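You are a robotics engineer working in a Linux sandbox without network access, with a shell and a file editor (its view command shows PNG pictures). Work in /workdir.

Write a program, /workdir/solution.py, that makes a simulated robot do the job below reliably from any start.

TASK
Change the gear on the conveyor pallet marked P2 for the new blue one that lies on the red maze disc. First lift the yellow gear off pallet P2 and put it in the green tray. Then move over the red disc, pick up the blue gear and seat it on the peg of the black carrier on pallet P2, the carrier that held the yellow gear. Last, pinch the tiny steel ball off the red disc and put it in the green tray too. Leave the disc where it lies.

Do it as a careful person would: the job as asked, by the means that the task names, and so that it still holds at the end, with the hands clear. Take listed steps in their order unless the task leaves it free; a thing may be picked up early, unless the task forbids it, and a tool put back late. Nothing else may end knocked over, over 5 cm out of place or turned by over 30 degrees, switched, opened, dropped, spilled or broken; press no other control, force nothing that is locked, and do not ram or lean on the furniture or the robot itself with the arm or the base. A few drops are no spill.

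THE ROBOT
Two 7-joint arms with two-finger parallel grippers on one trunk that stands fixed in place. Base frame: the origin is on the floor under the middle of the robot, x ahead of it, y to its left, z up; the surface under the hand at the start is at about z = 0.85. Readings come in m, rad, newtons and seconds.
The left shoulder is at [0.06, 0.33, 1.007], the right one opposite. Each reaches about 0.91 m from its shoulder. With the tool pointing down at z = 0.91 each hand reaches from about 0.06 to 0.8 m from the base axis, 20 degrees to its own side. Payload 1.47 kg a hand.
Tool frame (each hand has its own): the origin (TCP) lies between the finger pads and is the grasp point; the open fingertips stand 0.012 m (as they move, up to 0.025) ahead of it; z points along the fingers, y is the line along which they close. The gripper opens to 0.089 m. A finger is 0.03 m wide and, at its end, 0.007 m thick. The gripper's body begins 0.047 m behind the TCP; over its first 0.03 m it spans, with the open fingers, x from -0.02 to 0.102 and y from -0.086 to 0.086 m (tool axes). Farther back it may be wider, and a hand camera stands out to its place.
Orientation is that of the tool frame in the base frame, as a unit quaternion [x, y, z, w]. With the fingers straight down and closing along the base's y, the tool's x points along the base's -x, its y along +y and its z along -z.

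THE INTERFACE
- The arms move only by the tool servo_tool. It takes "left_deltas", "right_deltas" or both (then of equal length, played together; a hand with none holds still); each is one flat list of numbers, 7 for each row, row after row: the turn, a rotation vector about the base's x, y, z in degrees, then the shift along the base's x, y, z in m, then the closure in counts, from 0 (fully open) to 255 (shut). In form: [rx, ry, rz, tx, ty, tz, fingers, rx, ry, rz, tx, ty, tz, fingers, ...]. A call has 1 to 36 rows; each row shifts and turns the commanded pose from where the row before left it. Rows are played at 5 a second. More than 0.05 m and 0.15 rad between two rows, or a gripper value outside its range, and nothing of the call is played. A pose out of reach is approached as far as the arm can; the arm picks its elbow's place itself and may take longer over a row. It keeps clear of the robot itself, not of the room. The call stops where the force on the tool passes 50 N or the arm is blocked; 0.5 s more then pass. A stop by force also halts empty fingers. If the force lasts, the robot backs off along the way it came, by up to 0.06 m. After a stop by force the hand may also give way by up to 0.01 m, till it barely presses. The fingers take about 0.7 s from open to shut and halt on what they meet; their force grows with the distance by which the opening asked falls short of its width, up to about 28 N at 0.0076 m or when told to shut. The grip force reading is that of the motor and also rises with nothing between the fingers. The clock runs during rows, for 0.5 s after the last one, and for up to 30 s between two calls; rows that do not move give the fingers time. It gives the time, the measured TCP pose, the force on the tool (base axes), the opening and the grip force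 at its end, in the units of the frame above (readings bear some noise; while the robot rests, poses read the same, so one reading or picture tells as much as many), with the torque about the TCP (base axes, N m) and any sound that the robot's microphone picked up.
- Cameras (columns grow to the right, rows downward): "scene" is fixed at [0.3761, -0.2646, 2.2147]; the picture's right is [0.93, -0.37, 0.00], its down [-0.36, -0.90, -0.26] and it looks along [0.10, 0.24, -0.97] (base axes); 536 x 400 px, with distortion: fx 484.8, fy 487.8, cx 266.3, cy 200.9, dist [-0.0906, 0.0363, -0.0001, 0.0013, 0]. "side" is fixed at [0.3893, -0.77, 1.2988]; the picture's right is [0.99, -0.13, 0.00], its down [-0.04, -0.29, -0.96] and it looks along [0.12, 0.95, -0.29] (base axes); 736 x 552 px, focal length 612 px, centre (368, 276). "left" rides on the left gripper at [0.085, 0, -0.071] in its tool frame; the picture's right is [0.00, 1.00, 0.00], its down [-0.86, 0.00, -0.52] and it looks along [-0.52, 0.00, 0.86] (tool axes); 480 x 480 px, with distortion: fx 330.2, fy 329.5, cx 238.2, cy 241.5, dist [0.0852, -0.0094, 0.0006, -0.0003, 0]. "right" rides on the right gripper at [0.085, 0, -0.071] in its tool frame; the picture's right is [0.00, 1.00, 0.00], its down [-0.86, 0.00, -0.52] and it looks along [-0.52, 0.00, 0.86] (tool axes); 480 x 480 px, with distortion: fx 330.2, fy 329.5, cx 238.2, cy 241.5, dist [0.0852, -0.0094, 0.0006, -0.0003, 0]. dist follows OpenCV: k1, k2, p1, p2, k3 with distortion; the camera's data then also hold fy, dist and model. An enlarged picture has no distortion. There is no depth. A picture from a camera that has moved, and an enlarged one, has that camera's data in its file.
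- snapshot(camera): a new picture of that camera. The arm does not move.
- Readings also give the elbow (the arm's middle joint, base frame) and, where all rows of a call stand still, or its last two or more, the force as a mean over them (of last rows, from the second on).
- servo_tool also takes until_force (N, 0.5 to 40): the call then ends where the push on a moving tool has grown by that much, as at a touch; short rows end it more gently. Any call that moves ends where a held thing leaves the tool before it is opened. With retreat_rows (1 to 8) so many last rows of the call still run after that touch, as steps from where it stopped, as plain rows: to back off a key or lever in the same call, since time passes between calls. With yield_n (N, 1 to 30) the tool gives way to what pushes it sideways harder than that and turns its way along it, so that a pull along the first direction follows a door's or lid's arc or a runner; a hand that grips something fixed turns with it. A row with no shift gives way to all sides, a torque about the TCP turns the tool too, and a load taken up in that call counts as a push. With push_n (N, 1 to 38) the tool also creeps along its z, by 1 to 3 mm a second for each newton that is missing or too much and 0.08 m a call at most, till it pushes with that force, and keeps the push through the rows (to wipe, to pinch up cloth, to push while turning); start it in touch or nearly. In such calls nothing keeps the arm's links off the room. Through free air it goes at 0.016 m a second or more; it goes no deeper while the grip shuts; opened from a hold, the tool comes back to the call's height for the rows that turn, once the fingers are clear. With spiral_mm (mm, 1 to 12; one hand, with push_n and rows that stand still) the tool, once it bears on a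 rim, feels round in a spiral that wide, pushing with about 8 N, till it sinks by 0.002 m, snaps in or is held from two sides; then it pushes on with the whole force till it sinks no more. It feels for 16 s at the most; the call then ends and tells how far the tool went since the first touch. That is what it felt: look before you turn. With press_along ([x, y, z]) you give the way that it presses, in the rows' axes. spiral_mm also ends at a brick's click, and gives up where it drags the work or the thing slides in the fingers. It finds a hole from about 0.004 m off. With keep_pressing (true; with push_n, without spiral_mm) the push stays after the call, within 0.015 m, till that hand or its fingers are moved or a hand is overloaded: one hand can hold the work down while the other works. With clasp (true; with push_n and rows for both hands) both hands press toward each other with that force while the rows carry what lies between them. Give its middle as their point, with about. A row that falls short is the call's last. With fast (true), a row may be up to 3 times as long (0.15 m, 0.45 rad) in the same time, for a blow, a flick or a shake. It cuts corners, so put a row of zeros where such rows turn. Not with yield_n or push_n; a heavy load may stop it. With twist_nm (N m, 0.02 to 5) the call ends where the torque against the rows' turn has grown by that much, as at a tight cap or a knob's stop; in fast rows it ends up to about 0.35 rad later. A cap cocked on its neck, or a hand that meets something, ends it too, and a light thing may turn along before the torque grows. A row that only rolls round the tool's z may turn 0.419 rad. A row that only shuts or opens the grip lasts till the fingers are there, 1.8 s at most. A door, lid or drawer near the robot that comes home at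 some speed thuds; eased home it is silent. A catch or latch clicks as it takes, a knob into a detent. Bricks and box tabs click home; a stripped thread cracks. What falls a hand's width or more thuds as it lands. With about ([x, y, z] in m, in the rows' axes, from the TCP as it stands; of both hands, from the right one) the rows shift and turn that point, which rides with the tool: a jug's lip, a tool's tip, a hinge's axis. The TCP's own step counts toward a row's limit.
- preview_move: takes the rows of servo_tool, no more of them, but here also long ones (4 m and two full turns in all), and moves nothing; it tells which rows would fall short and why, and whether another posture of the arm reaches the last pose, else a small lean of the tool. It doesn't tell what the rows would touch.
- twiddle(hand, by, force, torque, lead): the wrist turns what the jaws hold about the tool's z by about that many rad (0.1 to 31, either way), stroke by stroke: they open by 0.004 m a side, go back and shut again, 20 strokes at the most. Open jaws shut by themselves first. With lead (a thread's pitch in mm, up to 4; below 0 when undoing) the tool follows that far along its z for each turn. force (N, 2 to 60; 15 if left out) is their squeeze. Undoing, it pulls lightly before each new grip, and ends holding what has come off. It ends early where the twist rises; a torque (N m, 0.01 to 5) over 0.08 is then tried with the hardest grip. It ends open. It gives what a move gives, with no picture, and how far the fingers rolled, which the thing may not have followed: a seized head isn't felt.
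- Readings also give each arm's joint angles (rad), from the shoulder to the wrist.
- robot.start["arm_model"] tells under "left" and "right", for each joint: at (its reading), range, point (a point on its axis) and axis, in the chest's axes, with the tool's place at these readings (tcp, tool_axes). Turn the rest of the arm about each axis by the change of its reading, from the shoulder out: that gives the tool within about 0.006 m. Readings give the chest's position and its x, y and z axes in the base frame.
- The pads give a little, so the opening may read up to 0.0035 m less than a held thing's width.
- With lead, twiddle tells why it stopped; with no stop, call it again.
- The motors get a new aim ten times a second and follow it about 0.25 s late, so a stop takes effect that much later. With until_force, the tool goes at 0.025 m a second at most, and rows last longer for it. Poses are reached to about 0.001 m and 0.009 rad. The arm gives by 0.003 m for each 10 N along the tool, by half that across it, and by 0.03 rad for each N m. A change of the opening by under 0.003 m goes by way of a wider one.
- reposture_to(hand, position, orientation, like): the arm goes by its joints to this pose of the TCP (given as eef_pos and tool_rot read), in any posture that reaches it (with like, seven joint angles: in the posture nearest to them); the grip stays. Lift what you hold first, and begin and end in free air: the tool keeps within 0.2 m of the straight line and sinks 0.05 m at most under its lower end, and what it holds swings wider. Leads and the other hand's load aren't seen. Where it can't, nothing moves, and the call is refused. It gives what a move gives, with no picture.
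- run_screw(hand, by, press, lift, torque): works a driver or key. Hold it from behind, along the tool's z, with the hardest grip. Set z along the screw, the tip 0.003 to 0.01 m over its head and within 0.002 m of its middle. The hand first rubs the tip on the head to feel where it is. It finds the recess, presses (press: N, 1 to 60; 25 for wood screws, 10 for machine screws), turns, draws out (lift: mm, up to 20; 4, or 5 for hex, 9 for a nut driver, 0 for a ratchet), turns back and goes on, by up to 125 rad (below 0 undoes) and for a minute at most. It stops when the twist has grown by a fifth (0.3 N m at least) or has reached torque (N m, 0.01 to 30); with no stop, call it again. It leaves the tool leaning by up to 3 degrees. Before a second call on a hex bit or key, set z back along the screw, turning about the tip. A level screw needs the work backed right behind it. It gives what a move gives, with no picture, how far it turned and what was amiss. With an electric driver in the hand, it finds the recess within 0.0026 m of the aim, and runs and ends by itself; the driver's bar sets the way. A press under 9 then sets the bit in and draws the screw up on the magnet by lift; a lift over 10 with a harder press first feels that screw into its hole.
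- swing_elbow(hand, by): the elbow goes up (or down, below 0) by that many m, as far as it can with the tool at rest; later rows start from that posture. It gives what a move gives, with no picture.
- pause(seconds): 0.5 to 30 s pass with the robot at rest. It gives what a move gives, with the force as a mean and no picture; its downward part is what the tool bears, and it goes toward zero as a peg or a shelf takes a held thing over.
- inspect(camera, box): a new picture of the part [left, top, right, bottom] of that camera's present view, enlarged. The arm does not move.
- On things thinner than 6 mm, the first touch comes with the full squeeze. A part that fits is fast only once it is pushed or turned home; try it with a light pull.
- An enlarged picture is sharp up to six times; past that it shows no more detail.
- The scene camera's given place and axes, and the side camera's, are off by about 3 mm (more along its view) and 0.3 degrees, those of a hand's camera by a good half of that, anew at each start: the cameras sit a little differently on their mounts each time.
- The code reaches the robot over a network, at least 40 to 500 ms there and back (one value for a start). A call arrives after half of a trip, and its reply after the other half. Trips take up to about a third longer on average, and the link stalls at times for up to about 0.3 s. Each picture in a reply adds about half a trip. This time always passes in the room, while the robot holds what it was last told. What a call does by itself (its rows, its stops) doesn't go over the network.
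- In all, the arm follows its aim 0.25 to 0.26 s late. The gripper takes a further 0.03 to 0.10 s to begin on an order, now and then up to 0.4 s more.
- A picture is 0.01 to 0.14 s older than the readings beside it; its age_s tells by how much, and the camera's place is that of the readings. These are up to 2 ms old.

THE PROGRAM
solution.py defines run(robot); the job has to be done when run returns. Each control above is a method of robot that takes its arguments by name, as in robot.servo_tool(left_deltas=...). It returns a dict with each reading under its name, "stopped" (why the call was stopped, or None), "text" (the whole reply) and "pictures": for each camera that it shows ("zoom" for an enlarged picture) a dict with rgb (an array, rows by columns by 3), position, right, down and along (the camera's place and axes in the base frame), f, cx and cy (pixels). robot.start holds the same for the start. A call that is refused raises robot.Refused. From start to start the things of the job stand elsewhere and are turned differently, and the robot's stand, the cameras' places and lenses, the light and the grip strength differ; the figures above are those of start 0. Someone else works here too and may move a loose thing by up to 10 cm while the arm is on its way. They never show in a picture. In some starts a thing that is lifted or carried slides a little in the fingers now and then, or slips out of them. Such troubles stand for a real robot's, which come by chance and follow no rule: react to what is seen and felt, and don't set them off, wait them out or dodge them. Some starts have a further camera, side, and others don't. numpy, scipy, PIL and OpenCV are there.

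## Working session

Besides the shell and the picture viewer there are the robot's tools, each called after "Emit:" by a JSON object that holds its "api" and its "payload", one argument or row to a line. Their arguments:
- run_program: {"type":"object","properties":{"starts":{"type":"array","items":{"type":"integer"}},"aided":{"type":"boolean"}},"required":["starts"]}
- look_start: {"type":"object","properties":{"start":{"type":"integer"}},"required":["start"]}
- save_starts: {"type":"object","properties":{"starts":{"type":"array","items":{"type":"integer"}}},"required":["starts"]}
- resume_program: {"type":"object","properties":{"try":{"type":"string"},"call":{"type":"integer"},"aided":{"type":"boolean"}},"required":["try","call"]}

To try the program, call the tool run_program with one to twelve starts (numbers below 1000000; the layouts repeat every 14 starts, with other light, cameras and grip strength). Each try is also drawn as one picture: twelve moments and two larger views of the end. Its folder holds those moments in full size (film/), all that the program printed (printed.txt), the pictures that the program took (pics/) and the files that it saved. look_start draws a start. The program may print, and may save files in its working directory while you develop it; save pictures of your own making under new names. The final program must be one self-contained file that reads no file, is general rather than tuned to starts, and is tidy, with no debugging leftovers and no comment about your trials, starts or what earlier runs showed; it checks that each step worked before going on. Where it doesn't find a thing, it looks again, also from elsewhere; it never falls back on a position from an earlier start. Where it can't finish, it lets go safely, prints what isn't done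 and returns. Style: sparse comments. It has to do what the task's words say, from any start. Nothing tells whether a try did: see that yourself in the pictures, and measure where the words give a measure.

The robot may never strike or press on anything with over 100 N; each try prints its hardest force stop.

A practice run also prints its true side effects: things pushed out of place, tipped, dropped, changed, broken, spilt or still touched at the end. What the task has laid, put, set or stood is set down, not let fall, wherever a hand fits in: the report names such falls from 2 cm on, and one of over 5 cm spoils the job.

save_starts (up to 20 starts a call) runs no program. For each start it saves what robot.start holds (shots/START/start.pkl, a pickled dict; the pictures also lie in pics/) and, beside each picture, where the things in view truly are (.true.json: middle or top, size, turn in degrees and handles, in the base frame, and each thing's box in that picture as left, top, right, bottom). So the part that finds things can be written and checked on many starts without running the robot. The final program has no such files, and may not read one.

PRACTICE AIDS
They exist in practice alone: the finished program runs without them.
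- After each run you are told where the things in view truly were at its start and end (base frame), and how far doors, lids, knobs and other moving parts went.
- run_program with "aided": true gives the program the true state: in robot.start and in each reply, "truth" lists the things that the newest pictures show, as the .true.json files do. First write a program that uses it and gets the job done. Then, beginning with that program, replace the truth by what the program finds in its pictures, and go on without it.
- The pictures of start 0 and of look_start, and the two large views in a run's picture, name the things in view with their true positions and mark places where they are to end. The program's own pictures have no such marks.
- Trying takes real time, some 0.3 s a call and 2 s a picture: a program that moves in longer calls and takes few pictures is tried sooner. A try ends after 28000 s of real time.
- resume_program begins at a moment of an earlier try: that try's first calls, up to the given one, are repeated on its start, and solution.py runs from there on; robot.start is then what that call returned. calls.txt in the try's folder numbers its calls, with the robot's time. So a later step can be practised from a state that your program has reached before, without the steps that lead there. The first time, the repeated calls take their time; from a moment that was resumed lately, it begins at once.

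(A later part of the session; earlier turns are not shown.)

Emit:
{"api": "run_program", "payload": {
  "starts": [60,61,62,63,64,65,66,67,68,69,70,71],
  "aided": true
}}

```text
start 60: the program ran to its end; ended at 237 s after 117 calls; force stops 0; side effects: none; picture: runs/030_start60/film.png
truly, at the start (base frame, m): 9-tooth gear middle [0.733, -0.144, 1.026], turned -73.0 degrees; good tray top [0.507, 0.442, 0.854], turned 83.0 degrees; 12-tooth gear middle [0.46, -0.06, 0.892], turned -90.0 degrees; carrier top [0.732, -0.143, 1.008], turned -90.0 degrees; steel ball middle [0.382, -0.022, 0.878], turned 20.0 degrees; mode switch middle [0.428, -0.612, 0.924], turned to 0.0 degrees (shut 0.0, open 90.0); start button middle [0.352, -0.607, 0.918], slid to -0.0 (shut 0.0, open 0.004); loading stop switch middle [0.428, -0.678, 0.924], turned to 0.0 degrees (shut 0.0, open 90.0); stop button middle [0.352, -0.663, 0.918], slid to -0.0 (shut 0.0, open 0.004); jog button middle [0.352, -0.719, 0.918], slid to -0.0 (shut 0.0, open 0.004); inspection stop switch middle [0.428, -0.744, 0.924], turned to 0.0 degrees (shut 0.0, open 90.0); check button middle [0.352, -0.775, 0.918], slid to -0.0 (shut 0.0, open 0.004); ring light switch middle [0.428, -0.81, 0.924], turned to 0.0 degrees (shut 0.0, open 90.0); reset button middle [0.352, -0.831, 0.918], slid to -0.0 (shut 0.0, open 0.004); speed dial middle [0.512, -0.832, 0.924], turned to 90.0 degrees (shut 0.0, open 180.0)
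truly, at the end (base frame, m): 9-tooth gear middle [0.52, 0.449, 0.872], turned -29.0 degrees; good tray top [0.509, 0.441, 0.854], turned 84.0 degrees; 12-tooth gear middle [0.733, -0.142, 1.026], turned -70.0 degrees; carrier top [0.732, -0.143, 1.008], turned -90.0 degrees; steel ball middle [0.502, 0.386, 0.858], turned 149.0 degrees; start button middle [0.352, -0.607, 0.918], slid to -0.0 (shut 0.0, open 0.004); stop button middle [0.352, -0.663, 0.918], slid to -0.0 (shut 0.0, open 0.004); jog button middle [0.352, -0.719, 0.918], slid to -0.0 (shut 0.0, open 0.004); mode switch middle [0.428, -0.612, 0.924], turned to 0.0 degrees (shut 0.0, open 90.0); loading stop switch middle [0.428, -0.678, 0.924], turned to 0.0 degrees (shut 0.0, open 90.0); check button middle [0.352, -0.775, 0.918], slid to -0.0 (shut 0.0, open 0.004); inspection stop switch middle [0.428, -0.744, 0.924], turned to 0.0 degrees (shut 0.0, open 90.0); reset button middle [0.352, -0.831, 0.918], slid to -0.0 (shut 0.0, open 0.004); ring light switch middle [0.428, -0.81, 0.924], turned to 0.0 degrees (shut 0.0, open 90.0)
truly, parts that move: mode switch turns from 0 (shut) to 90 (open) degrees: 0 at the start, 0 to 0 on the way, 0 at the end; start button slides from 0 (shut) to 4 (open) mm: -0 at the start, -0 to -0 on the way, -0 at the end; loading stop switch turns from 0 (shut) to 90 (open) degrees: 0 at the start, 0 to 0 on the way, 0 at the end; stop button slides from 0 (shut) to 4 (open) mm: -0 at the start, -0 to -0 on the way, -0 at the end; jog button slides from 0 (shut) to 4 (open) mm: -0 at the start, -0 to -0 on the way, -0 at the end; inspection stop switch turns from 0 (shut) to 90 (open) degrees: 0 at the start, 0 to 0 on the way, 0 at the end; check button slides from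 0 (shut) to 4 (open) mm: -0 at the start, -0 to -0 on the way, -0 at the end; ring light switch turns from 0 (shut) to 90 (open) degrees: 0 at the start, 0 to 0 on the way, 0 at the end
end 237.2 pictures 41

start 61: the program ran to its end; ended at 185 s after 88 calls; force stops 0; side effects: none; picture: runs/030_start61/film.png
truly, at the start (base frame, m): 9-tooth gear middle [0.683, -0.194, 1.026], turned -73.0 degrees; good tray top [0.346, 0.171, 0.854], turned -84.0 degrees; 12-tooth gear middle [0.41, -0.11, 0.892], turned -90.0 degrees; carrier top [0.682, -0.193, 1.008], turned -90.0 degrees; steel ball middle [0.336, -0.149, 0.878], turned -110.0 degrees; passed-parts tray middle [0.346, 0.171, 0.885], turned -84.0 degrees; maze disc middle [0.39, -0.11, 0.862], turned -90.0 degrees; loading stop finger middle [0.657, 0.08, 0.983], slid to -0.0 (shut 0.0, open 0.042); conveyor pallet middle [0.683, 0.167, 0.995], turned -90.0 degrees; gear carrier middle [0.682, -0.193, 1.015], turned -90.0 degrees; inspection stop finger middle [0.657, -0.28, 0.983], slid to -0.0 (shut 0.0, open 0.042); conveyor pallet middle [0.682, -0.193, 0.995], turned -90.0 degrees
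truly, at the end (base frame, m): 9-tooth gear middle [0.353, 0.173, 0.872], turned -98.0 degrees; good tray top [0.347, 0.171, 0.854], turned -84.0 degrees; 12-tooth gear middle [0.682, -0.192, 1.026], turned -100.0 degrees; carrier top [0.683, -0.193, 1.008], turned -90.0 degrees; steel ball middle [0.352, 0.109, 0.858], turned -130.0 degrees; start button middle [0.302, -0.657, 0.918], slid to -0.0 (shut 0.0, open 0.004); stop button middle [0.302, -0.713, 0.918], slid to -0.0 (shut 0.0, open 0.004); mode switch middle [0.378, -0.662, 0.924], turned to 0.0 degrees (shut 0.0, open 90.0); jog button middle [0.302, -0.769, 0.918], slid to -0.0 (shut 0.0, open 0.004); loading stop switch middle [0.378, -0.728, 0.924], turned to 0.0 degrees (shut 0.0, open 90.0); check button middle [0.302, -0.825, 0.918], slid to -0.0 (shut 0.0, open 0.004); 10-tooth gear middle [0.31, 0.75, 0.868], turned 90.0 degrees; inspection stop switch middle [0.378, -0.794, 0.924], turned to 0.0 degrees (shut 0.0, open 90.0); reset button middle [0.302, -0.881, 0.918], slid to -0.0 (shut 0.0, open 0.004); ring light switch middle [0.378, -0.86, 0.924], turned to 0.0 degrees (shut 0.0, open 90.0); 14-tooth gear middle [0.425, 0.755, 0.868], turned 85.0 degrees
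truly, parts that move: loading stop finger slides from 0 (shut) to 42 (open) mm: -0 at the start, -0 to -0 on the way, -0 at the end; inspection stop finger slides from 0 (shut) to 42 (open) mm: -0 at the start, -0 to -0 on the way, -0 at the end; stop button slides from 0 (shut) to 4 (open) mm: -0 at the start, -0 to -0 on the way, -0 at the end; mode switch turns from 0 (shut) to 90 (open) degrees: 0 at the start, 0 to 0 on the way, 0 at the end; jog button slides from 0 (shut) to 4 (open) mm: -0 at the start, -0 to -0 on the way, -0 at the end; loading stop switch turns from 0 (shut) to 90 (open) degrees: 0 at the start, 0 to 0 on the way, 0 at the end; check button slides from 0 (shut) to 4 (open) mm: -0 at the start, -0 to -0 on the way, -0 at the end; inspection stop switch turns from 0 (shut) to 90 (open) degrees: 0 at the start, 0 to 0 on the way, 0 at the end
end 184.7 pictures 30

start 62: the program ran to its end; ended at 242 s after 109 calls; force stops 0; side effects: none; picture: runs/030_start62/film.png
truly, at the start (base frame, m): 9-tooth gear middle [0.783, -0.144, 1.026], turned -73.0 degrees; good tray top [0.539, 0.287, 0.854], turned 86.0 degrees; 12-tooth gear middle [0.51, -0.06, 0.892], turned -90.0 degrees; carrier top [0.782, -0.143, 1.008], turned -90.0 degrees; steel ball middle [0.576, -0.074, 0.878], turned 25.0 degrees; loading stop switch middle [0.478, -0.678, 0.924], turned to 0.0 degrees (shut 0.0, open 90.0); mode switch middle [0.478, -0.612, 0.924], turned to 0.0 degrees (shut 0.0, open 90.0); stop button middle [0.402, -0.663, 0.918], slid to -0.0 (shut 0.0, open 0.004); start button middle [0.402, -0.607, 0.918], slid to -0.0 (shut 0.0, open 0.004); inspection stop switch middle [0.478, -0.744, 0.924], turned to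 0.0 degrees (shut 0.0, open 90.0); jog button middle [0.402, -0.719, 0.918], slid to -0.0 (shut 0.0, open 0.004); check button middle [0.402, -0.775, 0.918], slid to -0.0 (shut 0.0, open 0.004); ring light switch middle [0.478, -0.81, 0.924], turned to 0.0 degrees (shut 0.0, open 90.0); reset button middle [0.402, -0.831, 0.918], slid to -0.0 (shut 0.0, open 0.004); speed dial middle [0.562, -0.832, 0.924], turned to 90.0 degrees (shut 0.0, open 180.0); emergency stop middle [0.425, -0.915, 0.946], slid to 0.0 (shut 0.0, open 0.009)
truly, at the end (base frame, m): 9-tooth gear middle [0.549, 0.279, 0.872], turned 0.0 degrees; good tray top [0.539, 0.287, 0.854], turned 86.0 degrees; 12-tooth gear middle [0.782, -0.143, 1.026], turned -100.0 degrees; carrier top [0.782, -0.143, 1.008], turned -90.0 degrees; steel ball middle [0.544, 0.343, 0.858], turned 165.0 degrees; start button middle [0.402, -0.607, 0.918], slid to -0.0 (shut 0.0, open 0.004); stop button middle [0.402, -0.663, 0.918], slid to -0.0 (shut 0.0, open 0.004); jog button middle [0.402, -0.719, 0.918], slid to -0.0 (shut 0.0, open 0.004); mode switch middle [0.478, -0.612, 0.924], turned to 0.0 degrees (shut 0.0, open 90.0); loading stop switch middle [0.478, -0.678, 0.924], turned to 0.0 degrees (shut 0.0, open 90.0); inspection stop switch middle [0.478, -0.744, 0.924], turned to 0.0 degrees (shut 0.0, open 90.0)
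truly, parts that move: loading stop switch turns from 0 (shut) to 90 (open) degrees: 0 at the start, 0 to 0 on the way, 0 at the end; mode switch turns from 0 (shut) to 90 (open) degrees: 0 at the start, 0 to 0 on the way, 0 at the end; stop button slides from 0 (shut) to 4 (open) mm: -0 at the start, -0 to -0 on the way, -0 at the end; start button slides from 0 (shut) to 4 (open) mm: -0 at the start, -0 to -0 on the way, -0 at the end; inspection stop switch turns from 0 (shut) to 90 (open) degrees: 0 at the start, 0 to 0 on the way, 0 at the end; jog button slides from 0 (shut) to 4 (open) mm: -0 at the start, -0 to -0 on the way, -0 at the end; check button slides from 0 (shut) to 4 (open) mm: -0 at the start, -0 to -0 on the way, -0 at the end; ring light switch turns from 0 (shut) to 90 (open) degrees: 0 at the start, 0 to 0 on the way, 0 at the end
end 241.9 pictures 35

start 63: the program ran to its end; ended at 300 s after 140 calls; force stops 0; side effects: none; picture: runs/030_start63/film.png
truly, at the start (base frame, m): 9-tooth gear middle [0.783, -0.144, 1.026], turned -73.0 degrees; good tray top [0.424, 0.345, 0.854], turned 83.0 degrees; 12-tooth gear middle [0.51, -0.06, 0.892], turned -90.0 degrees; carrier top [0.782, -0.143, 1.008], turned -90.0 degrees; steel ball middle [0.435, -0.102, 0.878], turned 167.0 degrees; start button middle [0.402, -0.607, 0.918], slid to -0.0 (shut 0.0, open 0.004); mode switch middle [0.478, -0.612, 0.924], turned to 0.0 degrees (shut 0.0, open 90.0); stop button middle [0.402, -0.663, 0.918], slid to -0.0 (shut 0.0, open 0.004); loading stop switch middle [0.478, -0.678, 0.924], turned to 0.0 degrees (shut 0.0, open 90.0); jog button middle [0.402, -0.719, 0.918], slid to -0.0 (shut 0.0, open 0.004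); inspection stop switch middle [0.478, -0.744, 0.924], turned to 0.0 degrees (shut 0.0, open 90.0); check button middle [0.402, -0.775, 0.918], slid to -0.0 (shut 0.0, open 0.004); ring light switch middle [0.478, -0.81, 0.924], turned to 0.0 degrees (shut 0.0, open 90.0); speed dial middle [0.562, -0.832, 0.924], turned to 90.0 degrees (shut 0.0, open 180.0); emergency stop middle [0.425, -0.915, 0.946], slid to 0.0 (shut 0.0, open 0.009); passed-parts tray middle [0.424, 0.345, 0.885], turned 83.0 degrees
truly, at the end (base frame, m): 9-tooth gear middle [0.434, 0.356, 0.872], turned 10.0 degrees; good tray top [0.424, 0.345, 0.854], turned 83.0 degrees; 12-tooth gear middle [0.781, -0.142, 1.026], turned -110.0 degrees; carrier top [0.782, -0.143, 1.008], turned -90.0 degrees; steel ball middle [0.416, 0.292, 0.858], turned -65.0 degrees; start button middle [0.402, -0.607, 0.918], slid to -0.0 (shut 0.0, open 0.004); stop button middle [0.402, -0.663, 0.918], slid to -0.0 (shut 0.0, open 0.004); mode switch middle [0.478, -0.612, 0.924], turned to 0.0 degrees (shut 0.0, open 90.0); loading stop switch middle [0.478, -0.678, 0.924], turned to 0.0 degrees (shut 0.0, open 90.0); inspection stop switch middle [0.478, -0.744, 0.924], turned to 0.0 degrees (shut 0.0, open 90.0)
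truly, parts that move: start button slides from 0 (shut) to 4 (open) mm: -0 at the start, -0 to -0 on the way, -0 at the end; mode switch turns from 0 (shut) to 90 (open) degrees: 0 at the start, 0 to 0 on the way, 0 at the end; stop button slides from 0 (shut) to 4 (open) mm: -0 at the start, -0 to -0 on the way, -0 at the end; loading stop switch turns from 0 (shut) to 90 (open) degrees: 0 at the start, 0 to 0 on the way, 0 at the end; jog button slides from 0 (shut) to 4 (open) mm: -0 at the start, -0 to -0 on the way, -0 at the end; inspection stop switch turns from 0 (shut) to 90 (open) degrees: 0 at the start, 0 to 0 on the way, 0 at the end; check button slides from 0 (shut) to 4 (open) mm: -0 at the start, -0 to -0 on the way, -0 at the end; ring light switch turns from 0 (shut) to 90 (open) degrees: 0 at the start, 0 to 0 on the way, 0 at the end
Setback: the left hand does not see the yellow gear under it
Setback: the right hand has no way in
end 300.0 pictures 44

start 64: the program ran to its end; ended at 172 s after 90 calls; force stops 0; side effects: none; picture: runs/030_start64/film.png
truly, at the start (base frame, m): 9-tooth gear middle [0.583, -0.194, 1.026], turned -73.0 degrees; good tray top [0.249, 0.232, 0.854], turned 143.0 degrees; 12-tooth gear middle [0.31, -0.11, 0.892], turned -90.0 degrees; carrier top [0.582, -0.193, 1.008], turned -90.0 degrees; mode switch middle [0.278, -0.662, 0.924], turned to 0.0 degrees (shut 0.0, open 90.0); loading stop switch middle [0.278, -0.728, 0.924], turned to 0.0 degrees (shut 0.0, open 90.0); start button middle [0.202, -0.657, 0.918], slid to -0.0 (shut 0.0, open 0.004); conveyor pallet middle [0.583, 0.167, 0.995], turned -90.0 degrees; stop button middle [0.202, -0.713, 0.918], slid to -0.0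 (shut 0.0, open 0.004); inspection stop switch middle [0.278, -0.794, 0.924], turned to 0.0 degrees (shut 0.0, open 90.0); jog button middle [0.202, -0.769, 0.918], slid to -0.0 (shut 0.0, open 0.004); passed-parts tray middle [0.249, 0.232, 0.885], turned 143.0 degrees; ring light switch middle [0.278, -0.86, 0.924], turned to 0.0 degrees (shut 0.0, open 90.0); check button middle [0.202, -0.825, 0.918], slid to -0.0 (shut 0.0, open 0.004); speed dial middle [0.362, -0.882, 0.924], turned to 90.0 degrees (shut 0.0, open 180.0); reset button middle [0.202, -0.881, 0.918], slid to -0.0 (shut 0.0, open 0.004)
truly, at the end (base frame, m): 9-tooth gear middle [0.257, 0.239, 0.872], turned -50.0 degrees; good tray top [0.249, 0.231, 0.854], turned 143.0 degrees; 12-tooth gear middle [0.582, -0.194, 1.026], turned -100.0 degrees; carrier top [0.582, -0.193, 1.008], turned -90.0 degrees; steel ball middle [0.3, 0.195, 0.858], turned 143.0 degrees; start button middle [0.202, -0.657, 0.918], slid to -0.0 (shut 0.0, open 0.004); mode switch middle [0.278, -0.662, 0.924], turned to 0.0 degrees (shut 0.0, open 90.0); stop button middle [0.202, -0.713, 0.918], slid to -0.0 (shut 0.0, open 0.004); loading stop switch middle [0.278, -0.728, 0.924], turned to 0.0 degrees (shut 0.0, open 90.0); jog button middle [0.202, -0.769, 0.918], slid to -0.0 (shut 0.0, open 0.004); inspection stop switch middle [0.278, -0.794, 0.924], turned to 0.0 degrees (shut 0.0, open 90.0); 10-tooth gear middle [0.21, 0.75, 0.868], turned 90.0 degrees; check button middle [0.202, -0.825, 0.918], slid to -0.0 (shut 0.0, open 0.004); 14-tooth gear middle [0.325, 0.755, 0.868], turned 85.0 degrees; ring light switch middle [0.278, -0.86, 0.924], turned to 0.0 degrees (shut 0.0, open 90.0); reset button middle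 [0.202, -0.881, 0.918], slid to -0.0 (shut 0.0, open 0.004)
truly, parts that move: mode switch turns from 0 (shut) to 90 (open) degrees: 0 at the start, 0 to 0 on the way, 0 at the end; loading stop switch turns from 0 (shut) to 90 (open) degrees: 0 at the start, 0 to 0 on the way, 0 at the end; start button slides from 0 (shut) to 4 (open) mm: -0 at the start, -0 to -0 on the way, -0 at the end; stop button slides from 0 (shut) to 4 (open) mm: -0 at the start, -0 to -0 on the way, -0 at the end; inspection stop switch turns from 0 (shut) to 90 (open) degrees: 0 at the start, 0 to 0 on the way, 0 at the end; jog button slides from 0 (shut) to 4 (open) mm: -0 at the start, -0 to -0 on the way, -0 at the end; ring light switch turns from 0 (shut) to 90 (open) degrees: 0 at the start, 0 to 0 on the way, 0 at the end; check button slides from 0 (shut) to 4 (open) mm: -0 at the start, -0 to -0 on the way, -0 at the end
end 171.6 pictures 31

start 65: the program ran to its end; ended at 206 s after 92 calls; force stops 1, the hardest at 54 N; side effects: none; picture: runs/030_start65/film.png
truly, at the start (base frame, m): 9-tooth gear middle [0.583, -0.193, 1.026], turned -73.0 degrees; good tray top [0.242, 0.245, 0.854], turned 151.0 degrees; 12-tooth gear middle [0.31, -0.11, 0.892], turned -90.0 degrees; carrier top [0.582, -0.193, 1.008], turned -90.0 degrees; steel ball middle [0.26, -0.167, 0.878], turned 130.0 degrees; loading stop finger middle [0.557, 0.081, 0.983], slid to -0.0 (shut 0.0, open 0.042); conveyor pallet middle [0.582, 0.167, 0.995], turned -90.0 degrees; gear carrier middle [0.582, -0.193, 1.015], turned -90.0 degrees; conveyor pallet middle [0.582, -0.193, 0.995], turned -90.0 degrees; inspection stop finger middle [0.557, -0.279, 0.983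], slid to -0.0 (shut 0.0, open 0.042); maze disc middle [0.29, -0.11, 0.862], turned -90.0 degrees; passed-parts tray middle [0.242, 0.245, 0.885], turned 151.0 degrees
truly, at the end (base frame, m): 9-tooth gear middle [0.259, 0.25, 0.872], turned -90.0 degrees; good tray top [0.243, 0.245, 0.854], turned 151.0 degrees; 12-tooth gear middle [0.583, -0.192, 1.026], turned -90.0 degrees; carrier top [0.583, -0.193, 1.008], turned -90.0 degrees; steel ball middle [0.189, 0.276, 0.858], turned 172.0 degrees; start button middle [0.202, -0.657, 0.918], slid to -0.0 (shut 0.0, open 0.004); mode switch middle [0.278, -0.662, 0.924], turned to 0.0 degrees (shut 0.0, open 90.0); stop button middle [0.202, -0.713, 0.918], slid to -0.0 (shut 0.0, open 0.004); 10-tooth gear middle [0.21, 0.75, 0.868], turned 90.0 degrees; 14-tooth gear middle [0.325, 0.755, 0.868], turned 85.0 degrees
truly, parts that move: loading stop finger slides from 0 (shut) to 42 (open) mm: -0 at the start, -0 to -0 on the way, -0 at the end; inspection stop finger slides from 0 (shut) to 42 (open) mm: -0 at the start, -0 to -0 on the way, -0 at the end; right bend wheel turns from 0 (shut) to 360 (open) degrees: 0 at the start, 0 to 0 on the way, 0 at the end; start button slides from 0 (shut) to 4 (open) mm: -0 at the start, -0 to -0 on the way, -0 at the end; mode switch turns from 0 (shut) to 90 (open) degrees: 0 at the start, 0 to 0 on the way, 0 at the end; stop button slides from 0 (shut) to 4 (open) mm: -0 at the start, -0 to -0 on the way, -0 at the end
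end 206.1 pictures 31

start 66: the program ran to its end; ended at 238 s after 111 calls; force stops 0; side effects: none; picture: runs/030_start66/film.png
truly, at the start (base frame, m): 9-tooth gear middle [0.733, -0.144, 1.026], turned -73.0 degrees; good tray top [0.513, 0.426, 0.854], turned 115.0 degrees; 12-tooth gear middle [0.46, -0.06, 0.892], turned -90.0 degrees; carrier top [0.732, -0.143, 1.008], turned -90.0 degrees; steel ball middle [0.427, 0.029, 0.878], turned 71.0 degrees; mode switch middle [0.428, -0.612, 0.924], turned to 0.0 degrees (shut 0.0, open 90.0); start button middle [0.352, -0.607, 0.918], slid to -0.0 (shut 0.0, open 0.004); loading stop switch middle [0.428, -0.678, 0.924], turned to 0.0 degrees (shut 0.0, open 90.0); stop button middle [0.352, -0.663, 0.918], slid to -0.0 (shut 0.0, open 0.004); jog button middle [0.352, -0.719, 0.918], slid to -0.0 (shut 0.0, open 0.004); inspection stop switch middle [0.428, -0.744, 0.924], turned to 0.0 degrees (shut 0.0, open 90.0); passed-parts tray middle [0.513, 0.426, 0.885], turned 115.0 degrees; conveyor pallet middle [0.733, 0.217, 0.995], turned -90.0 degrees; loading stop finger middle [0.707, 0.13, 0.983], slid to -0.0 (shut 0.0, open 0.042)
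truly, at the end (base frame, m): 9-tooth gear middle [0.52, 0.439, 0.872], turned 21.0 degrees; good tray top [0.514, 0.426, 0.854], turned 115.0 degrees; 12-tooth gear middle [0.732, -0.144, 1.026], turned -70.0 degrees; carrier top [0.733, -0.143, 1.008], turned -90.0 degrees; steel ball middle [0.541, 0.38, 0.858], turned 40.0 degrees; start button middle [0.352, -0.607, 0.918], slid to -0.0 (shut 0.0, open 0.004); 10-tooth gear middle [0.36, 0.8, 0.868], turned 90.0 degrees
truly, parts that move: mode switch turns from 0 (shut) to 90 (open) degrees: 0 at the start, 0 to 0 on the way, 0 at the end; start button slides from 0 (shut) to 4 (open) mm: -0 at the start, -0 to -0 on the way, -0 at the end; loading stop switch turns from 0 (shut) to 90 (open) degrees: 0 at the start, 0 to 0 on the way, 0 at the end; stop button slides from 0 (shut) to 4 (open) mm: -0 at the start, -0 to -0 on the way, -0 at the end; jog button slides from 0 (shut) to 4 (open) mm: -0 at the start, -0 to -0 on the way, -0 at the end; inspection stop switch turns from 0 (shut) to 90 (open) degrees: 0 at the start, 0 to 0 on the way, 0 at the end; loading stop finger slides from 0 (shut) to 42 (open) mm: -0 at the start, -0 to -0 on the way, -0 at the end; inspection stop finger slides from 0 (shut) to 42 (open) mm: -0 at the start, -0 to -0 on the way, -0 at the end
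end 237.3 pictures 35

start 67: the program ran to its end; ended at 171 s after 92 calls; force stops 0; side effects: none; picture: runs/030_start67/film.png
truly, at the start (base frame, m): 9-tooth gear middle [0.733, -0.144, 1.026], turned -73.0 degrees; good tray top [0.47, 0.267, 0.854], turned -6.0 degrees; 12-tooth gear middle [0.46, -0.06, 0.892], turned -90.0 degrees; carrier top [0.732, -0.143, 1.008], turned -90.0 degrees; steel ball middle [0.38, -0.003, 0.878], turned -132.0 degrees; mode switch middle [0.428, -0.612, 0.924], turned to 0.0 degrees (shut 0.0, open 90.0); start button middle [0.352, -0.607, 0.918], slid to -0.0 (shut 0.0, open 0.004); stop button middle [0.352, -0.663, 0.918], slid to -0.0 (shut 0.0, open 0.004); loading stop switch middle [0.428, -0.678, 0.924], turned to 0.0 degrees (shut 0.0, open 90.0); jog button middle [0.352, -0.719, 0.918], slid to -0.0 (shut 0.0, open 0.004); inspection stop switch middle [0.428, -0.744, 0.924], turned to 0.0 degrees (shut 0.0, open 90.0); passed-parts tray middle [0.47, 0.267, 0.885], turned -6.0 degrees; maze disc middle [0.44, -0.06, 0.862], turned -90.0 degrees; conveyor pallet middle [0.733, 0.217, 0.995], turned -90.0 degrees
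truly, at the end (base frame, m): 9-tooth gear middle [0.479, 0.264, 0.872], turned -40.0 degrees; good tray top [0.47, 0.267, 0.854], turned -6.0 degrees; 12-tooth gear middle [0.731, -0.143, 1.026], turned -70.0 degrees; carrier top [0.731, -0.142, 1.008], turned -90.0 degrees; steel ball middle [0.415, 0.274, 0.858], turned -82.0 degrees; start button middle [0.352, -0.607, 0.918], slid to -0.0 (shut 0.0, open 0.004); stop button middle [0.352, -0.663, 0.918], slid to -0.0 (shut 0.0, open 0.004); jog button middle [0.352, -0.719, 0.918], slid to -0.0 (shut 0.0, open 0.004); mode switch middle [0.428, -0.612, 0.924], turned to 0.0 degrees (shut 0.0, open 90.0); loading stop switch middle [0.428, -0.678, 0.924], turned to 0.0 degrees (shut 0.0, open 90.0); 10-tooth gear middle [0.36, 0.8, 0.868], turned 90.0 degrees
truly, parts that move: mode switch turns from 0 (shut) to 90 (open) degrees: 0 at the start, 0 to 0 on the way, 0 at the end; start button slides from 0 (shut) to 4 (open) mm: -0 at the start, -0 to -0 on the way, -0 at the end; stop button slides from 0 (shut) to 4 (open) mm: -0 at the start, -0 to -0 on the way, -0 at the end; loading stop switch turns from 0 (shut) to 90 (open) degrees: 0 at the start, 0 to 0 on the way, 0 at the end; jog button slides from 0 (shut) to 4 (open) mm: -0 at the start, -0 to -0 on the way, -0 at the end; inspection stop switch turns from 0 (shut) to 90 (open) degrees: 0 at the start, 0 to 0 on the way, 0 at the end; right bend wheel turns from 0 (shut) to 360 (open) degrees: 0 at the start, 0 to 0 on the way, 0 at the end
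end 170.5 pictures 30

start 68: the program ran to its end; ended at 182 s after 90 calls; force stops 0; side effects: none; picture: runs/030_start68/film.png
truly, at the start (base frame, m): 9-tooth gear middle [0.683, -0.144, 1.026], turned -73.0 degrees; good tray top [0.395, 0.304, 0.854], turned -10.0 degrees; 12-tooth gear middle [0.41, -0.06, 0.892], turned -90.0 degrees; carrier top [0.682, -0.143, 1.008], turned -90.0 degrees; mode switch middle [0.378, -0.612, 0.924], turned to 0.0 degrees (shut 0.0, open 90.0); start button middle [0.302, -0.607, 0.918], slid to -0.0 (shut 0.0, open 0.004); loading stop switch middle [0.378, -0.678, 0.924], turned to 0.0 degrees (shut 0.0, open 90.0); stop button middle [0.302, -0.663, 0.918], slid to -0.0 (shut 0.0, open 0.004); inspection stop switch middle [0.378, -0.744, 0.924], turned to 0.0 degrees (shut 0.0, open 90.0); jog button middle [0.302, -0.719, 0.918], slid to -0.0 (shut 0.0, open 0.004); check button middle [0.302, -0.775, 0.918], slid to -0.0 (shut 0.0, open 0.004); ring light switch middle [0.378, -0.81, 0.924], turned to 0.0 degrees (shut 0.0, open 90.0); reset button middle [0.302, -0.831, 0.918], slid to -0.0 (shut 0.0, open 0.004); passed-parts tray middle [0.395, 0.304, 0.885], turned -10.0 degrees; conveyor pallet middle [0.683, 0.217, 0.995], turned -90.0 degrees
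truly, at the end (base frame, m): 9-tooth gear middle [0.407, 0.315, 0.872], turned -50.0 degrees; good tray top [0.395, 0.304, 0.854], turned -9.0 degrees; 12-tooth gear middle [0.683, -0.144, 1.026], turned -110.0 degrees; carrier top [0.682, -0.143, 1.008], turned -90.0 degrees; steel ball middle [0.34, 0.314, 0.858], turned -121.0 degrees; start button middle [0.302, -0.607, 0.918], slid to -0.0 (shut 0.0, open 0.004); stop button middle [0.302, -0.663, 0.918], slid to -0.0 (shut 0.0, open 0.004); mode switch middle [0.378, -0.612, 0.924], turned to 0.0 degrees (shut 0.0, open 90.0); jog button middle [0.302, -0.719, 0.918], slid to -0.0 (shut 0.0, open 0.004); loading stop switch middle [0.378, -0.678, 0.924], turned to 0.0 degrees (shut 0.0, open 90.0); check button middle [0.302, -0.775, 0.918], slid to -0.0 (shut 0.0, open 0.004); inspection stop switch middle [0.378, -0.744, 0.924], turned to 0.0 degrees (shut 0.0, open 90.0); reset button middle [0.302, -0.831, 0.918], slid to -0.0 (shut 0.0, open 0.004); ring light switch middle [0.378, -0.81, 0.924], turned to 0.0 degrees (shut 0.0, open 90.0); 10-tooth gear middle [0.31, 0.8, 0.868], turned 90.0 degrees
truly, parts that move: mode switch turns from 0 (shut) to 90 (open) degrees: 0 at the start, 0 to 0 on the way, 0 at the end; start button slides from 0 (shut) to 4 (open) mm: -0 at the start, -0 to -0 on the way, -0 at the end; loading stop switch turns from 0 (shut) to 90 (open) degrees: 0 at the start, 0 to 0 on the way, 0 at the end; stop button slides from 0 (shut) to 4 (open) mm: -0 at the start, -0 to -0 on the way, -0 at the end; inspection stop switch turns from 0 (shut) to 90 (open) degrees: 0 at the start, 0 to 0 on the way, 0 at the end; jog button slides from 0 (shut) to 4 (open) mm: -0 at the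 start, -0 to -0 on the way, -0 at the end; check button slides from 0 (shut) to 4 (open) mm: -0 at the start, -0 to -0 on the way, -0 at the end; ring light switch turns from 0 (shut) to 90 (open) degrees: 0 at the start, 0 to 0 on the way, 0 at the end
end 181.5 pictures 31

start 69: the program ran to its end; ended at 183 s after 89 calls; force stops 0; side effects: none; picture: runs/030_start69/film.png
truly, at the start (base frame, m): 9-tooth gear middle [0.683, -0.144, 1.026], turned -73.0 degrees; good tray top [0.414, 0.268, 0.854], turned -78.0 degrees; 12-tooth gear middle [0.41, -0.06, 0.892], turned -90.0 degrees; carrier top [0.682, -0.143, 1.008], turned -90.0 degrees; steel ball middle [0.339, -0.036, 0.878], turned 39.0 degrees; mode switch middle [0.378, -0.612, 0.924], turned to 0.0 degrees (shut 0.0, open 90.0); loading stop switch middle [0.378, -0.678, 0.924], turned to 0.0 degrees (shut 0.0, open 90.0); inspection stop switch middle [0.378, -0.744, 0.924], turned to 0.0 degrees (shut 0.0, open 90.0); stop button middle [0.302, -0.663, 0.918], slid to -0.0 (shut 0.0, open 0.004); start button middle [0.302, -0.607, 0.918], slid to -0.0 (shut 0.0, open 0.004); speed dial middle [0.462, -0.832, 0.924], turned to 90.0 degrees (shut 0.0, open 180.0); ring light switch middle [0.378, -0.81, 0.924], turned to 0.0 degrees (shut 0.0, open 90.0); jog button middle [0.302, -0.719, 0.918], slid to -0.0 (shut 0.0, open 0.004); check button middle [0.302, -0.775, 0.918], slid to -0.0 (shut 0.0, open 0.004); passed-parts tray middle [0.414, 0.268, 0.885], turned -78.0 degrees; reset button middle [0.302, -0.831, 0.918], slid to -0.0 (shut 0.0, open 0.004)
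truly, at the end (base frame, m): 9-tooth gear middle [0.423, 0.279, 0.872], turned -80.0 degrees; good tray top [0.415, 0.268, 0.854], turned -78.0 degrees; 12-tooth gear middle [0.682, -0.143, 1.026], turned -90.0 degrees; carrier top [0.682, -0.143, 1.008], turned -90.0 degrees; steel ball middle [0.425, 0.213, 0.858], turned 9.0 degrees; start button middle [0.302, -0.607, 0.918], slid to -0.0 (shut 0.0, open 0.004); stop button middle [0.302, -0.663, 0.918], slid to -0.0 (shut 0.0, open 0.004); mode switch middle [0.378, -0.612, 0.924], turned to 0.0 degrees (shut 0.0, open 90.0); jog button middle [0.302, -0.719, 0.918], slid to -0.0 (shut 0.0, open 0.004); loading stop switch middle [0.378, -0.678, 0.924], turned to 0.0 degrees (shut 0.0, open 90.0); check button middle [0.302, -0.775, 0.918], slid to -0.0 (shut 0.0, open 0.004); inspection stop switch middle [0.378, -0.744, 0.924], turned to 0.0 degrees (shut 0.0, open 90.0); reset button middle [0.302, -0.831, 0.918], slid to -0.0 (shut 0.0, open 0.004); ring light switch middle [0.378, -0.81, 0.924], turned to 0.0 degrees (shut 0.0, open 90.0); 10-tooth gear middle [0.31, 0.8, 0.868], turned 90.0 degrees; emergency stop middle [0.325, -0.915, 0.946], slid to 0.0 (shut 0.0, open 0.009)
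truly, parts that move: mode switch turns from 0 (shut) to 90 (open) degrees: 0 at the start, 0 to 0 on the way, 0 at the end; loading stop switch turns from 0 (shut) to 90 (open) degrees: 0 at the start, 0 to 0 on the way, 0 at the end; inspection stop switch turns from 0 (shut) to 90 (open) degrees: 0 at the start, 0 to 0 on the way, 0 at the end; stop button slides from 0 (shut) to 4 (open) mm: -0 at the start, -0 to -0 on the way, -0 at the end; start button slides from 0 (shut) to 4 (open) mm: -0 at the start, -0 to -0 on the way, -0 at the end; speed dial turns from 0 (shut) to 180 (open) degrees: 90 at the start, 90 to 90 on the way, 90 at the end; ring light switch turns from 0 (shut) to 90 (open) degrees: 0 at the start, 0 to 0 on the way, 0 at the end; jog button slides from 0 (shut) to 4 (open) mm: -0 at the start, -0 to -0 on the way, -0 at the end
end 182.9 pictures 30

start 70: the program ran to its end; ended at 190 s after 101 calls; force stops 0; side effects: none; picture: runs/030_start70/film.png
truly, at the start (base frame, m): 9-tooth gear middle [0.733, -0.144, 1.026], turned -73.0 degrees; good tray top [0.511, 0.196, 0.854], turned 179.0 degrees; 12-tooth gear middle [0.46, -0.06, 0.892], turned -90.0 degrees; carrier top [0.732, -0.143, 1.008], turned -90.0 degrees; steel ball middle [0.402, -0.098, 0.878], turned -125.0 degrees; maze disc middle [0.44, -0.06, 0.862], turned -90.0 degrees; passed-parts tray middle [0.511, 0.196, 0.885], turned 179.0 degrees; gear carrier middle [0.732, -0.143, 1.015], turned -90.0 degrees; conveyor pallet middle [0.732, -0.143, 0.995], turned -90.0 degrees; conveyor pallet middle [0.733, 0.217, 0.995], turned -90.0 degrees
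truly, at the end (base frame, m): 9-tooth gear middle [0.52, 0.202, 0.872], turned -40.0 degrees; good tray top [0.511, 0.195, 0.854], turned 179.0 degrees; 12-tooth gear middle [0.734, -0.143, 1.026], turned -70.0 degrees; carrier top [0.734, -0.144, 1.008], turned -90.0 degrees; steel ball middle [0.455, 0.197, 0.858], turned -74.0 degrees; start button middle [0.352, -0.607, 0.918], slid to -0.0 (shut 0.0, open 0.004)
truly, parts that move: start button slides from 0 (shut) to 4 (open) mm: -0 at the start, -0 to -0 on the way, -0 at the end; stop button slides from 0 (shut) to 4 (open) mm: -0 at the start, -0 to -0 on the way, -0 at the end; jog button slides from 0 (shut) to 4 (open) mm: -0 at the start, -0 to -0 on the way, -0 at the end; mode switch turns from 0 (shut) to 90 (open) degrees: 0 at the start, 0 to 0 on the way, 0 at the end; loading stop switch turns from 0 (shut) to 90 (open) degrees: 0 at the start, 0 to 0 on the way, 0 at the end; check button slides from 0 (shut) to 4 (open) mm: -0 at the start, -0 to -0 on the way, -0 at the end; inspection stop switch turns from 0 (shut) to 90 (open) degrees: 0 at the start, 0 to 0 on the way, 0 at the end; reset button slides from 0 (shut) to 4 (open) mm: -0 at the start, -0 to -0 on the way, -0 at the end
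Setback: the blue gear has moved
end 186.0 pictures 35

start 71: the program ran to its end; ended at 184 s after 89 calls; force stops 0; side effects: none; picture: runs/030_start71/film.png
truly, at the start (base frame, m): 9-tooth gear middle [0.733, -0.194, 1.026], turned -73.0 degrees; good tray top [0.536, 0.146, 0.854], turned 18.0 degrees; 12-tooth gear middle [0.46, -0.11, 0.892], turned -90.0 degrees; carrier top [0.732, -0.193, 1.008], turned -90.0 degrees; steel ball middle [0.38, -0.087, 0.878], turned 42.0 degrees; passed-parts tray middle [0.536, 0.146, 0.885], turned 18.0 degrees; maze disc middle [0.44, -0.11, 0.862], turned -90.0 degrees; loading stop finger middle [0.707, 0.08, 0.983], slid to -0.0 (shut 0.0, open 0.042); conveyor pallet middle [0.733, 0.167, 0.995], turned -90.0 degrees; inspection stop finger middle [0.707, -0.28, 0.983], slid to -0.0 (shut 0.0, open 0.042); gear carrier middle [0.732, -0.193, 1.015], turned -90.0 degrees; conveyor pallet middle [0.732, -0.193, 0.995], turned -90.0 degrees
truly, at the end (base frame, m): 9-tooth gear middle [0.545, 0.156, 0.872], turned -20.0 degrees; good tray top [0.536, 0.146, 0.854], turned 18.0 degrees; 12-tooth gear middle [0.731, -0.192, 1.026], turned -100.0 degrees; carrier top [0.732, -0.193, 1.008], turned -90.0 degrees; steel ball middle [0.484, 0.127, 0.858], turned 113.0 degrees; start button middle [0.352, -0.657, 0.918], slid to -0.0 (shut 0.0, open 0.004); stop button middle [0.352, -0.713, 0.918], slid to -0.0 (shut 0.0, open 0.004); mode switch middle [0.428, -0.662, 0.924], turned to 0.0 degrees (shut 0.0, open 90.0); jog button middle [0.352, -0.769, 0.918], slid to -0.0 (shut 0.0, open 0.004); loading stop switch middle [0.428, -0.728, 0.924], turned to 0.0 degrees (shut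 0.0, open 90.0); check button middle [0.352, -0.825, 0.918], slid to -0.0 (shut 0.0, open 0.004); 10-tooth gear middle [0.36, 0.75, 0.868], turned 90.0 degrees; inspection stop switch middle [0.428, -0.794, 0.924], turned to 0.0 degrees (shut 0.0, open 90.0); reset button middle [0.352, -0.881, 0.918], slid to -0.0 (shut 0.0, open 0.004)
truly, parts that move: loading stop finger slides from 0 (shut) to 42 (open) mm: -0 at the start, -0 to -0 on the way, -0 at the end; inspection stop finger slides from 0 (shut) to 42 (open) mm: -0 at the start, -0 to -0 on the way, -0 at the end; start button slides from 0 (shut) to 4 (open) mm: -0 at the start, -0 to -0 on the way, -0 at the end; stop button slides from 0 (shut) to 4 (open) mm: -0 at the start, -0 to -0 on the way, -0 at the end; mode switch turns from 0 (shut) to 90 (open) degrees: 0 at the start, 0 to 0 on the way, 0 at the end; jog button slides from 0 (shut) to 4 (open) mm: -0 at the start, -0 to -0 on the way, -0 at the end; loading stop switch turns from 0 (shut) to 90 (open) degrees: 0 at the start, 0 to 0 on the way, 0 at the end; check button slides from 0 (shut) to 4 (open) mm: -0 at the start, -0 to -0 on the way, -0 at the end
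end 183.0 pictures 30
```

```bash
cd /workdir; grep -n 'stopped' runs/030_start65/log.txt | cut -c1-330; echo; grep -n 'stopped' runs/030_start60/log.txt | cut -c1-300 | head -4; grep -il 'truth passed' runs/03*/log.txt runs/028*/log.txt
```

```text
43:   #25 t73.8 r 12r [0.2582, 0.2496, 0.8778] az40 tilt12 err [0.1, -0.1, 14.6] w 0.0825 j [1.0, 0.5, 0.4, 1.8, -0.4, 0.8, 0.8] F [0.6, 0.1, -0.4] {'until_force': 3.5} stopped:stopped in row 9 (right hand): the force on the tool changed
89:   #53 t131.7 r 12r [0.5844, -0.1911, 1.0357] az45 tilt13 err [1.0, -0.0, 9.3] w 0.0672 j [0.4, 0.1, -0.2, 1.8, 0.2, 1.1, -0.6] F [-0.4, -0.4, -0.1] {'until_force': 6} stopped:stopped in row 12 (right hand): the force on the tool change
118:   #77 t173.9 l 12r [0.2592, -0.1691, 0.8988] az-70 tilt0 err [-0.2, 0.4, 10.0] w 0.023 j [0.6, 0.3, 0.6, 1.9, -0.2, 1.0, 0.1] F [0.5, 1.3, 0.5] {'until_force': 3} stopped:stopped in row 9 (left hand): the force on the tool changed 
131:   #84 t190.5 l 12r [0.1954, 0.2719, 0.8825] az-30 tilt18 err [0.3, -0.4, 19.7] w 0.0079 j [0.4, -0.9, 0.1, 2.9, 0.0, 1.4, -0.1] F [-0.8, -0.2, -0.9] {'until_force': 3.5} stopped:stopped in row 6 (left hand): the force on the tool changed 
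136:   #88 t200.7 l 1r [0.1758, 0.2156, 0.9706] az69 tilt36 err [9.9, -3.6, 0.2] w 0.07 j [0.1, -1.3, 0.9, 2.7, 0.3, 1.7, 1.6] F [1.1, -3.5, 4.3]  stopped:stopped in row 1 (left hand): the force on the tool passed i stops so far:1, the hardest at 54 N

41:   #24 t61.7 r 13r [0.4741, 0.2076, 0.877] az50 tilt30 err [0.6, 0.3, 16.5] w 0.0824 j [0.5, 0.6, 0.4, 1.8, -0.6, 0.3, 0.5] F [0.2, 0.1, 0.7] {'until_force': 3.5} stopped:stopped in row 9 (right hand): the force on the tool changed
72:   #43 t107.8 l 13r [0.5188, 0.4499, 0.887] az20 tilt12 err [0.2, 0.0, 20.7] w 0.0824 j [0.3, -0.0, -0.6, 2.4, -0.0, 0.6, 0.1] F [-0.5, -0.6, 0.8] {'until_force': 3.5} stopped:stopped in row 6 (left hand): the force on the tool changed 
114:   #69 t155.1 r 12r [0.734, -0.1405, 1.0403] az35 tilt30 err [0.3, 0.7, 11.5] w 0.0667 j [0.1, 0.4, 0.2, 1.5, 0.2, 0.8, -0.5] F [0.4, 0.4, 0.8] {'until_force': 6} stopped:stopped in row 11 (right hand): the force on the tool change
152:   #102 t210.2 l 13r [0.3819, -0.0222, 0.8989] az-50 tilt0 err [0.2, -0.4, 10.1] w 0.0227 j [0.8, 0.1, 0.0, 2.1, -0.0, 0.9, -0.0] F [0.6, 1.1, 0.4] {'until_force': 3} stopped:stopped in row 9 (left hand): the force on the tool changed 
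```

```bash
cd /workdir; sed -n 122,142p runs/030_start65/log.txt | cut -c1-250; ls runs/030_start65 | tr '\n' ' '; tail -8 runs/030_start65/calls.txt | cut -c1-300; echo; sed -n 62,76p runs/030_start60/log.txt | cut -c1-220
```

```text
      truth steel ball [0.188, 0.277, 0.955] tilt 18
   #80 t182.5 l 27r [0.1944, 0.2728, 0.975] az-30 tilt18 err [-0.7, 0.5, 0.2] w 0.0079 j [0.4, -0.9, 0.1, 2.7, 0.0, 1.7, -0.1] F [-0.4, -0.2, 0.1] 
   #81 picture 28 snapshot left 
 see green tray True [0.246, 0.242, 0.885] err [3.7, -2.9, 0.0] yaw 152 lean 0.0 sup 0.28 0.3s
      truth steel ball [0.187, 0.276, 0.886] tilt 18
   #82 t187.2 l 18r [0.1938, 0.2722, 0.9057] az-30 tilt18 err [-1.3, -0.1, 0.9] w 0.0079 j [0.4, -0.9, 0.1, 2.9, 0.0, 1.5, -0.1] F [-0.6, -0.1, 0.2] {'until_force': 6}
      truth steel ball [0.188, 0.276, 0.873] tilt 18
   #83 t188.6 l 4r [0.1955, 0.2716, 0.8926] az-30 tilt18 err [0.4, -0.7, -0.2] w 0.0079 j [0.4, -0.9, 0.1, 2.9, 0.0, 1.4, -0.1] F [0.3, 0.2, -0.3] {'until_force': 6}
      truth steel ball [0.188, 0.276, 0.863] tilt 18
   #84 t190.5 l 12r [0.1954, 0.2719, 0.8825] az-30 tilt18 err [0.3, -0.4, 19.7] w 0.0079 j [0.4, -0.9, 0.1, 2.9, 0.0, 1.4, -0.1] F [-0.8, -0.2, -0.9] {'until_force': 3.5} stopped:stopped in row 6 (left hand): the force on the tool changed 
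      truth steel ball [0.189, 0.276, 0.858] tilt 24
   #85 t191.5 l 1r [0.1955, 0.2718, 0.8828] az-30 tilt18 err [0.1, -0.1, 0.3] w 0.0223 j [0.4, -0.9, 0.1, 2.9, 0.0, 1.4, -0.1] F [0.0, 0.4, 1.8] 
   #86 t192.5 l 2r [0.1953, 0.2727, 0.8906] az-30 tilt18 err [-0.2, 0.9, -0.2] w 0.0223 j [0.4, -0.9, 0.1, 2.9, 0.0, 1.4, -0.1] F [-0.4, 0.0, -0.7] {'until_force': 20}
   #87 t199.4 l 29r [0.1659, 0.2192, 0.9704] az67 tilt36 err [0.1, 0.8, -2.2] w 0.0223 j [0.2, -1.4, 0.9, 2.7, 0.3, 1.7, 1.6] F [-0.5, -0.5, 0.2] 
   #88 t200.7 l 1r [0.1758, 0.2156, 0.9706] az69 tilt36 err [9.9, -3.6, 0.2] w 0.07 j [0.1, -1.3, 0.9, 2.7, 0.3, 1.7, 1.6] F [1.1, -3.5, 4.3]  stopped:stopped in row 1 (left hand): the force on the tool passed i stops so far:1, the hardest at 54 N
   #89 picture 29 snapshot left 
   #90 picture 30 inspect left 
 ball True [0.19, 0.28, 0.858] err [1.3, 4.3, 0.0] sup 1.19 0.2s
   #91 t206.1 l 21r [0.2001, 0.5817, 1.204] az60 tilt1 err [0.1, 1.7, -3.0] w 0.0887 j [-0.1, -0.7, -0.5, 1.8, -0.3, 1.9, 0.4] F [-0.4, -0.3, 0.5]  stops so far:1, the hardest at 54 N
   #92 picture 31 snapshot scene 
 see yellow gear True [0.257, 0.248, 0.878] err [-1.9, -2.1, 6.5] yaw 70 lean 0.0 sup 0.78 0.7s
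calls.txt film film.png log.txt p01.pkl p02.pkl p03.pkl p04.pkl p05.pkl p06.pkl p07.pkl p08.pkl p09.pkl p10.pkl p11.pkl p12.pkl p13.pkl p14.pkl p15.pkl p16.pkl p17.pkl p18.pkl p19.pkl p20.pkl p21.pkl p22.pkl p23.pkl p24.pkl p25.pkl p26.pkl p27.pkl p28.pkl p29.pkl p30.pkl p31.pkl pics printed.txt solution.py 85 191.5 s servo_tool
86 192.5 s servo_tool
87 199.4 s servo_tool
88 200.7 s servo_tool
89 200.8 s snapshot
90 201.0 s inspect
91 206.1 s servo_tool
92 206.2 s snapshot

      truth 9-tooth gear [0.519, 0.449, 0.966] tilt 0
   #39 t97.4 l 13r [0.5195, 0.4494, 0.9743] az20 tilt12 err [0.1, -0.6, -0.0] w 0.0824 j [0.3, -0.2, -0.5, 2.2, -0.1, 0.8, 0.2] F [-0.8, 0.2, -0.6] 
   #40 picture 13 snapshot left 
 load [0.52, 0.45, 0.965] err [0.9, 0.7, -0.5] hold [-1.4, -0.1, 8.7] tilt 12.4 cam [0.1, -3.3]
 see green tray True [0.508, 0.442, 0.885] err [1.1, 0.1, 0.0] yaw 83 lean 0.0 sup 0.63 0.2s
      truth 9-tooth gear [0.517, 0.449, 0.893] tilt 0
   #41 t104.9 l 17r [0.5171, 0.4493, 0.9078] az20 tilt12 err [-1.5, -0.6, -0.5] w 0.0824 j [0.3, -0.1, -0.5, 2.3, -0.1, 0.6, 0.2] F [-0.9, 0.0, -0.4] {'until_force': 6}
      truth 9-tooth gear [0.518, 0.449, 0.883] tilt 1
   #42 t106.0 l 3r [0.5181, 0.4495, 0.8968] az20 tilt12 err [-0.5, -0.4, 0.5] w 0.0824 j [0.3, -0.0, -0.6, 2.4, -0.1, 0.6, 0.1] F [0.2, -0.4, -0.3] {'until_force': 6}
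      truth 9-tooth gear [0.519, 0.45, 0.873] tilt 1
   #43 t107.8 l 13r [0.5188, 0.4499, 0.887] az20 tilt12 err [0.2, 0.0, 20.7] w 0.0824 j [0.3, -0.0, -0.6, 2.4, -0.0, 0.6, 0.1] F [-0.5, -0.6, 0.8] {'until_force': 3.5} stopped:stopped in row 6 (left hand): the force on t
   #44 t108.8 l 1r [0.5189, 0.45, 0.887] az20 tilt12 err [0.1, 0.1, 0.0] w 0.0886 j [0.3, -0.0, -0.6, 2.4, -0.0, 0.6, 0.1] F [-0.1, -0.1, -0.2] 
   #45 t111.0 l 8r [0.5188, 0.4499, 0.9245] az20 tilt12 err [-0.1, -0.1, 0.5] w 0.0886 j [0.3, -0.1, -0.5, 2.3, -0.1, 0.7, 0.2] F [-0.2, 0.3, -0.5] {'until_force': 20}
   #46 t112.8 l 6r [0.4748, 0.4373, 0.9939] az14 tilt28 err [-0.4, -1.3, -1.5] w 0.0886 j [0.2, -0.5, -0.4, 2.6, -0.4, 0.6, 0.3] F [0.4, 0.0, 0.2] 
   #47 picture 14 snapshot left 
```

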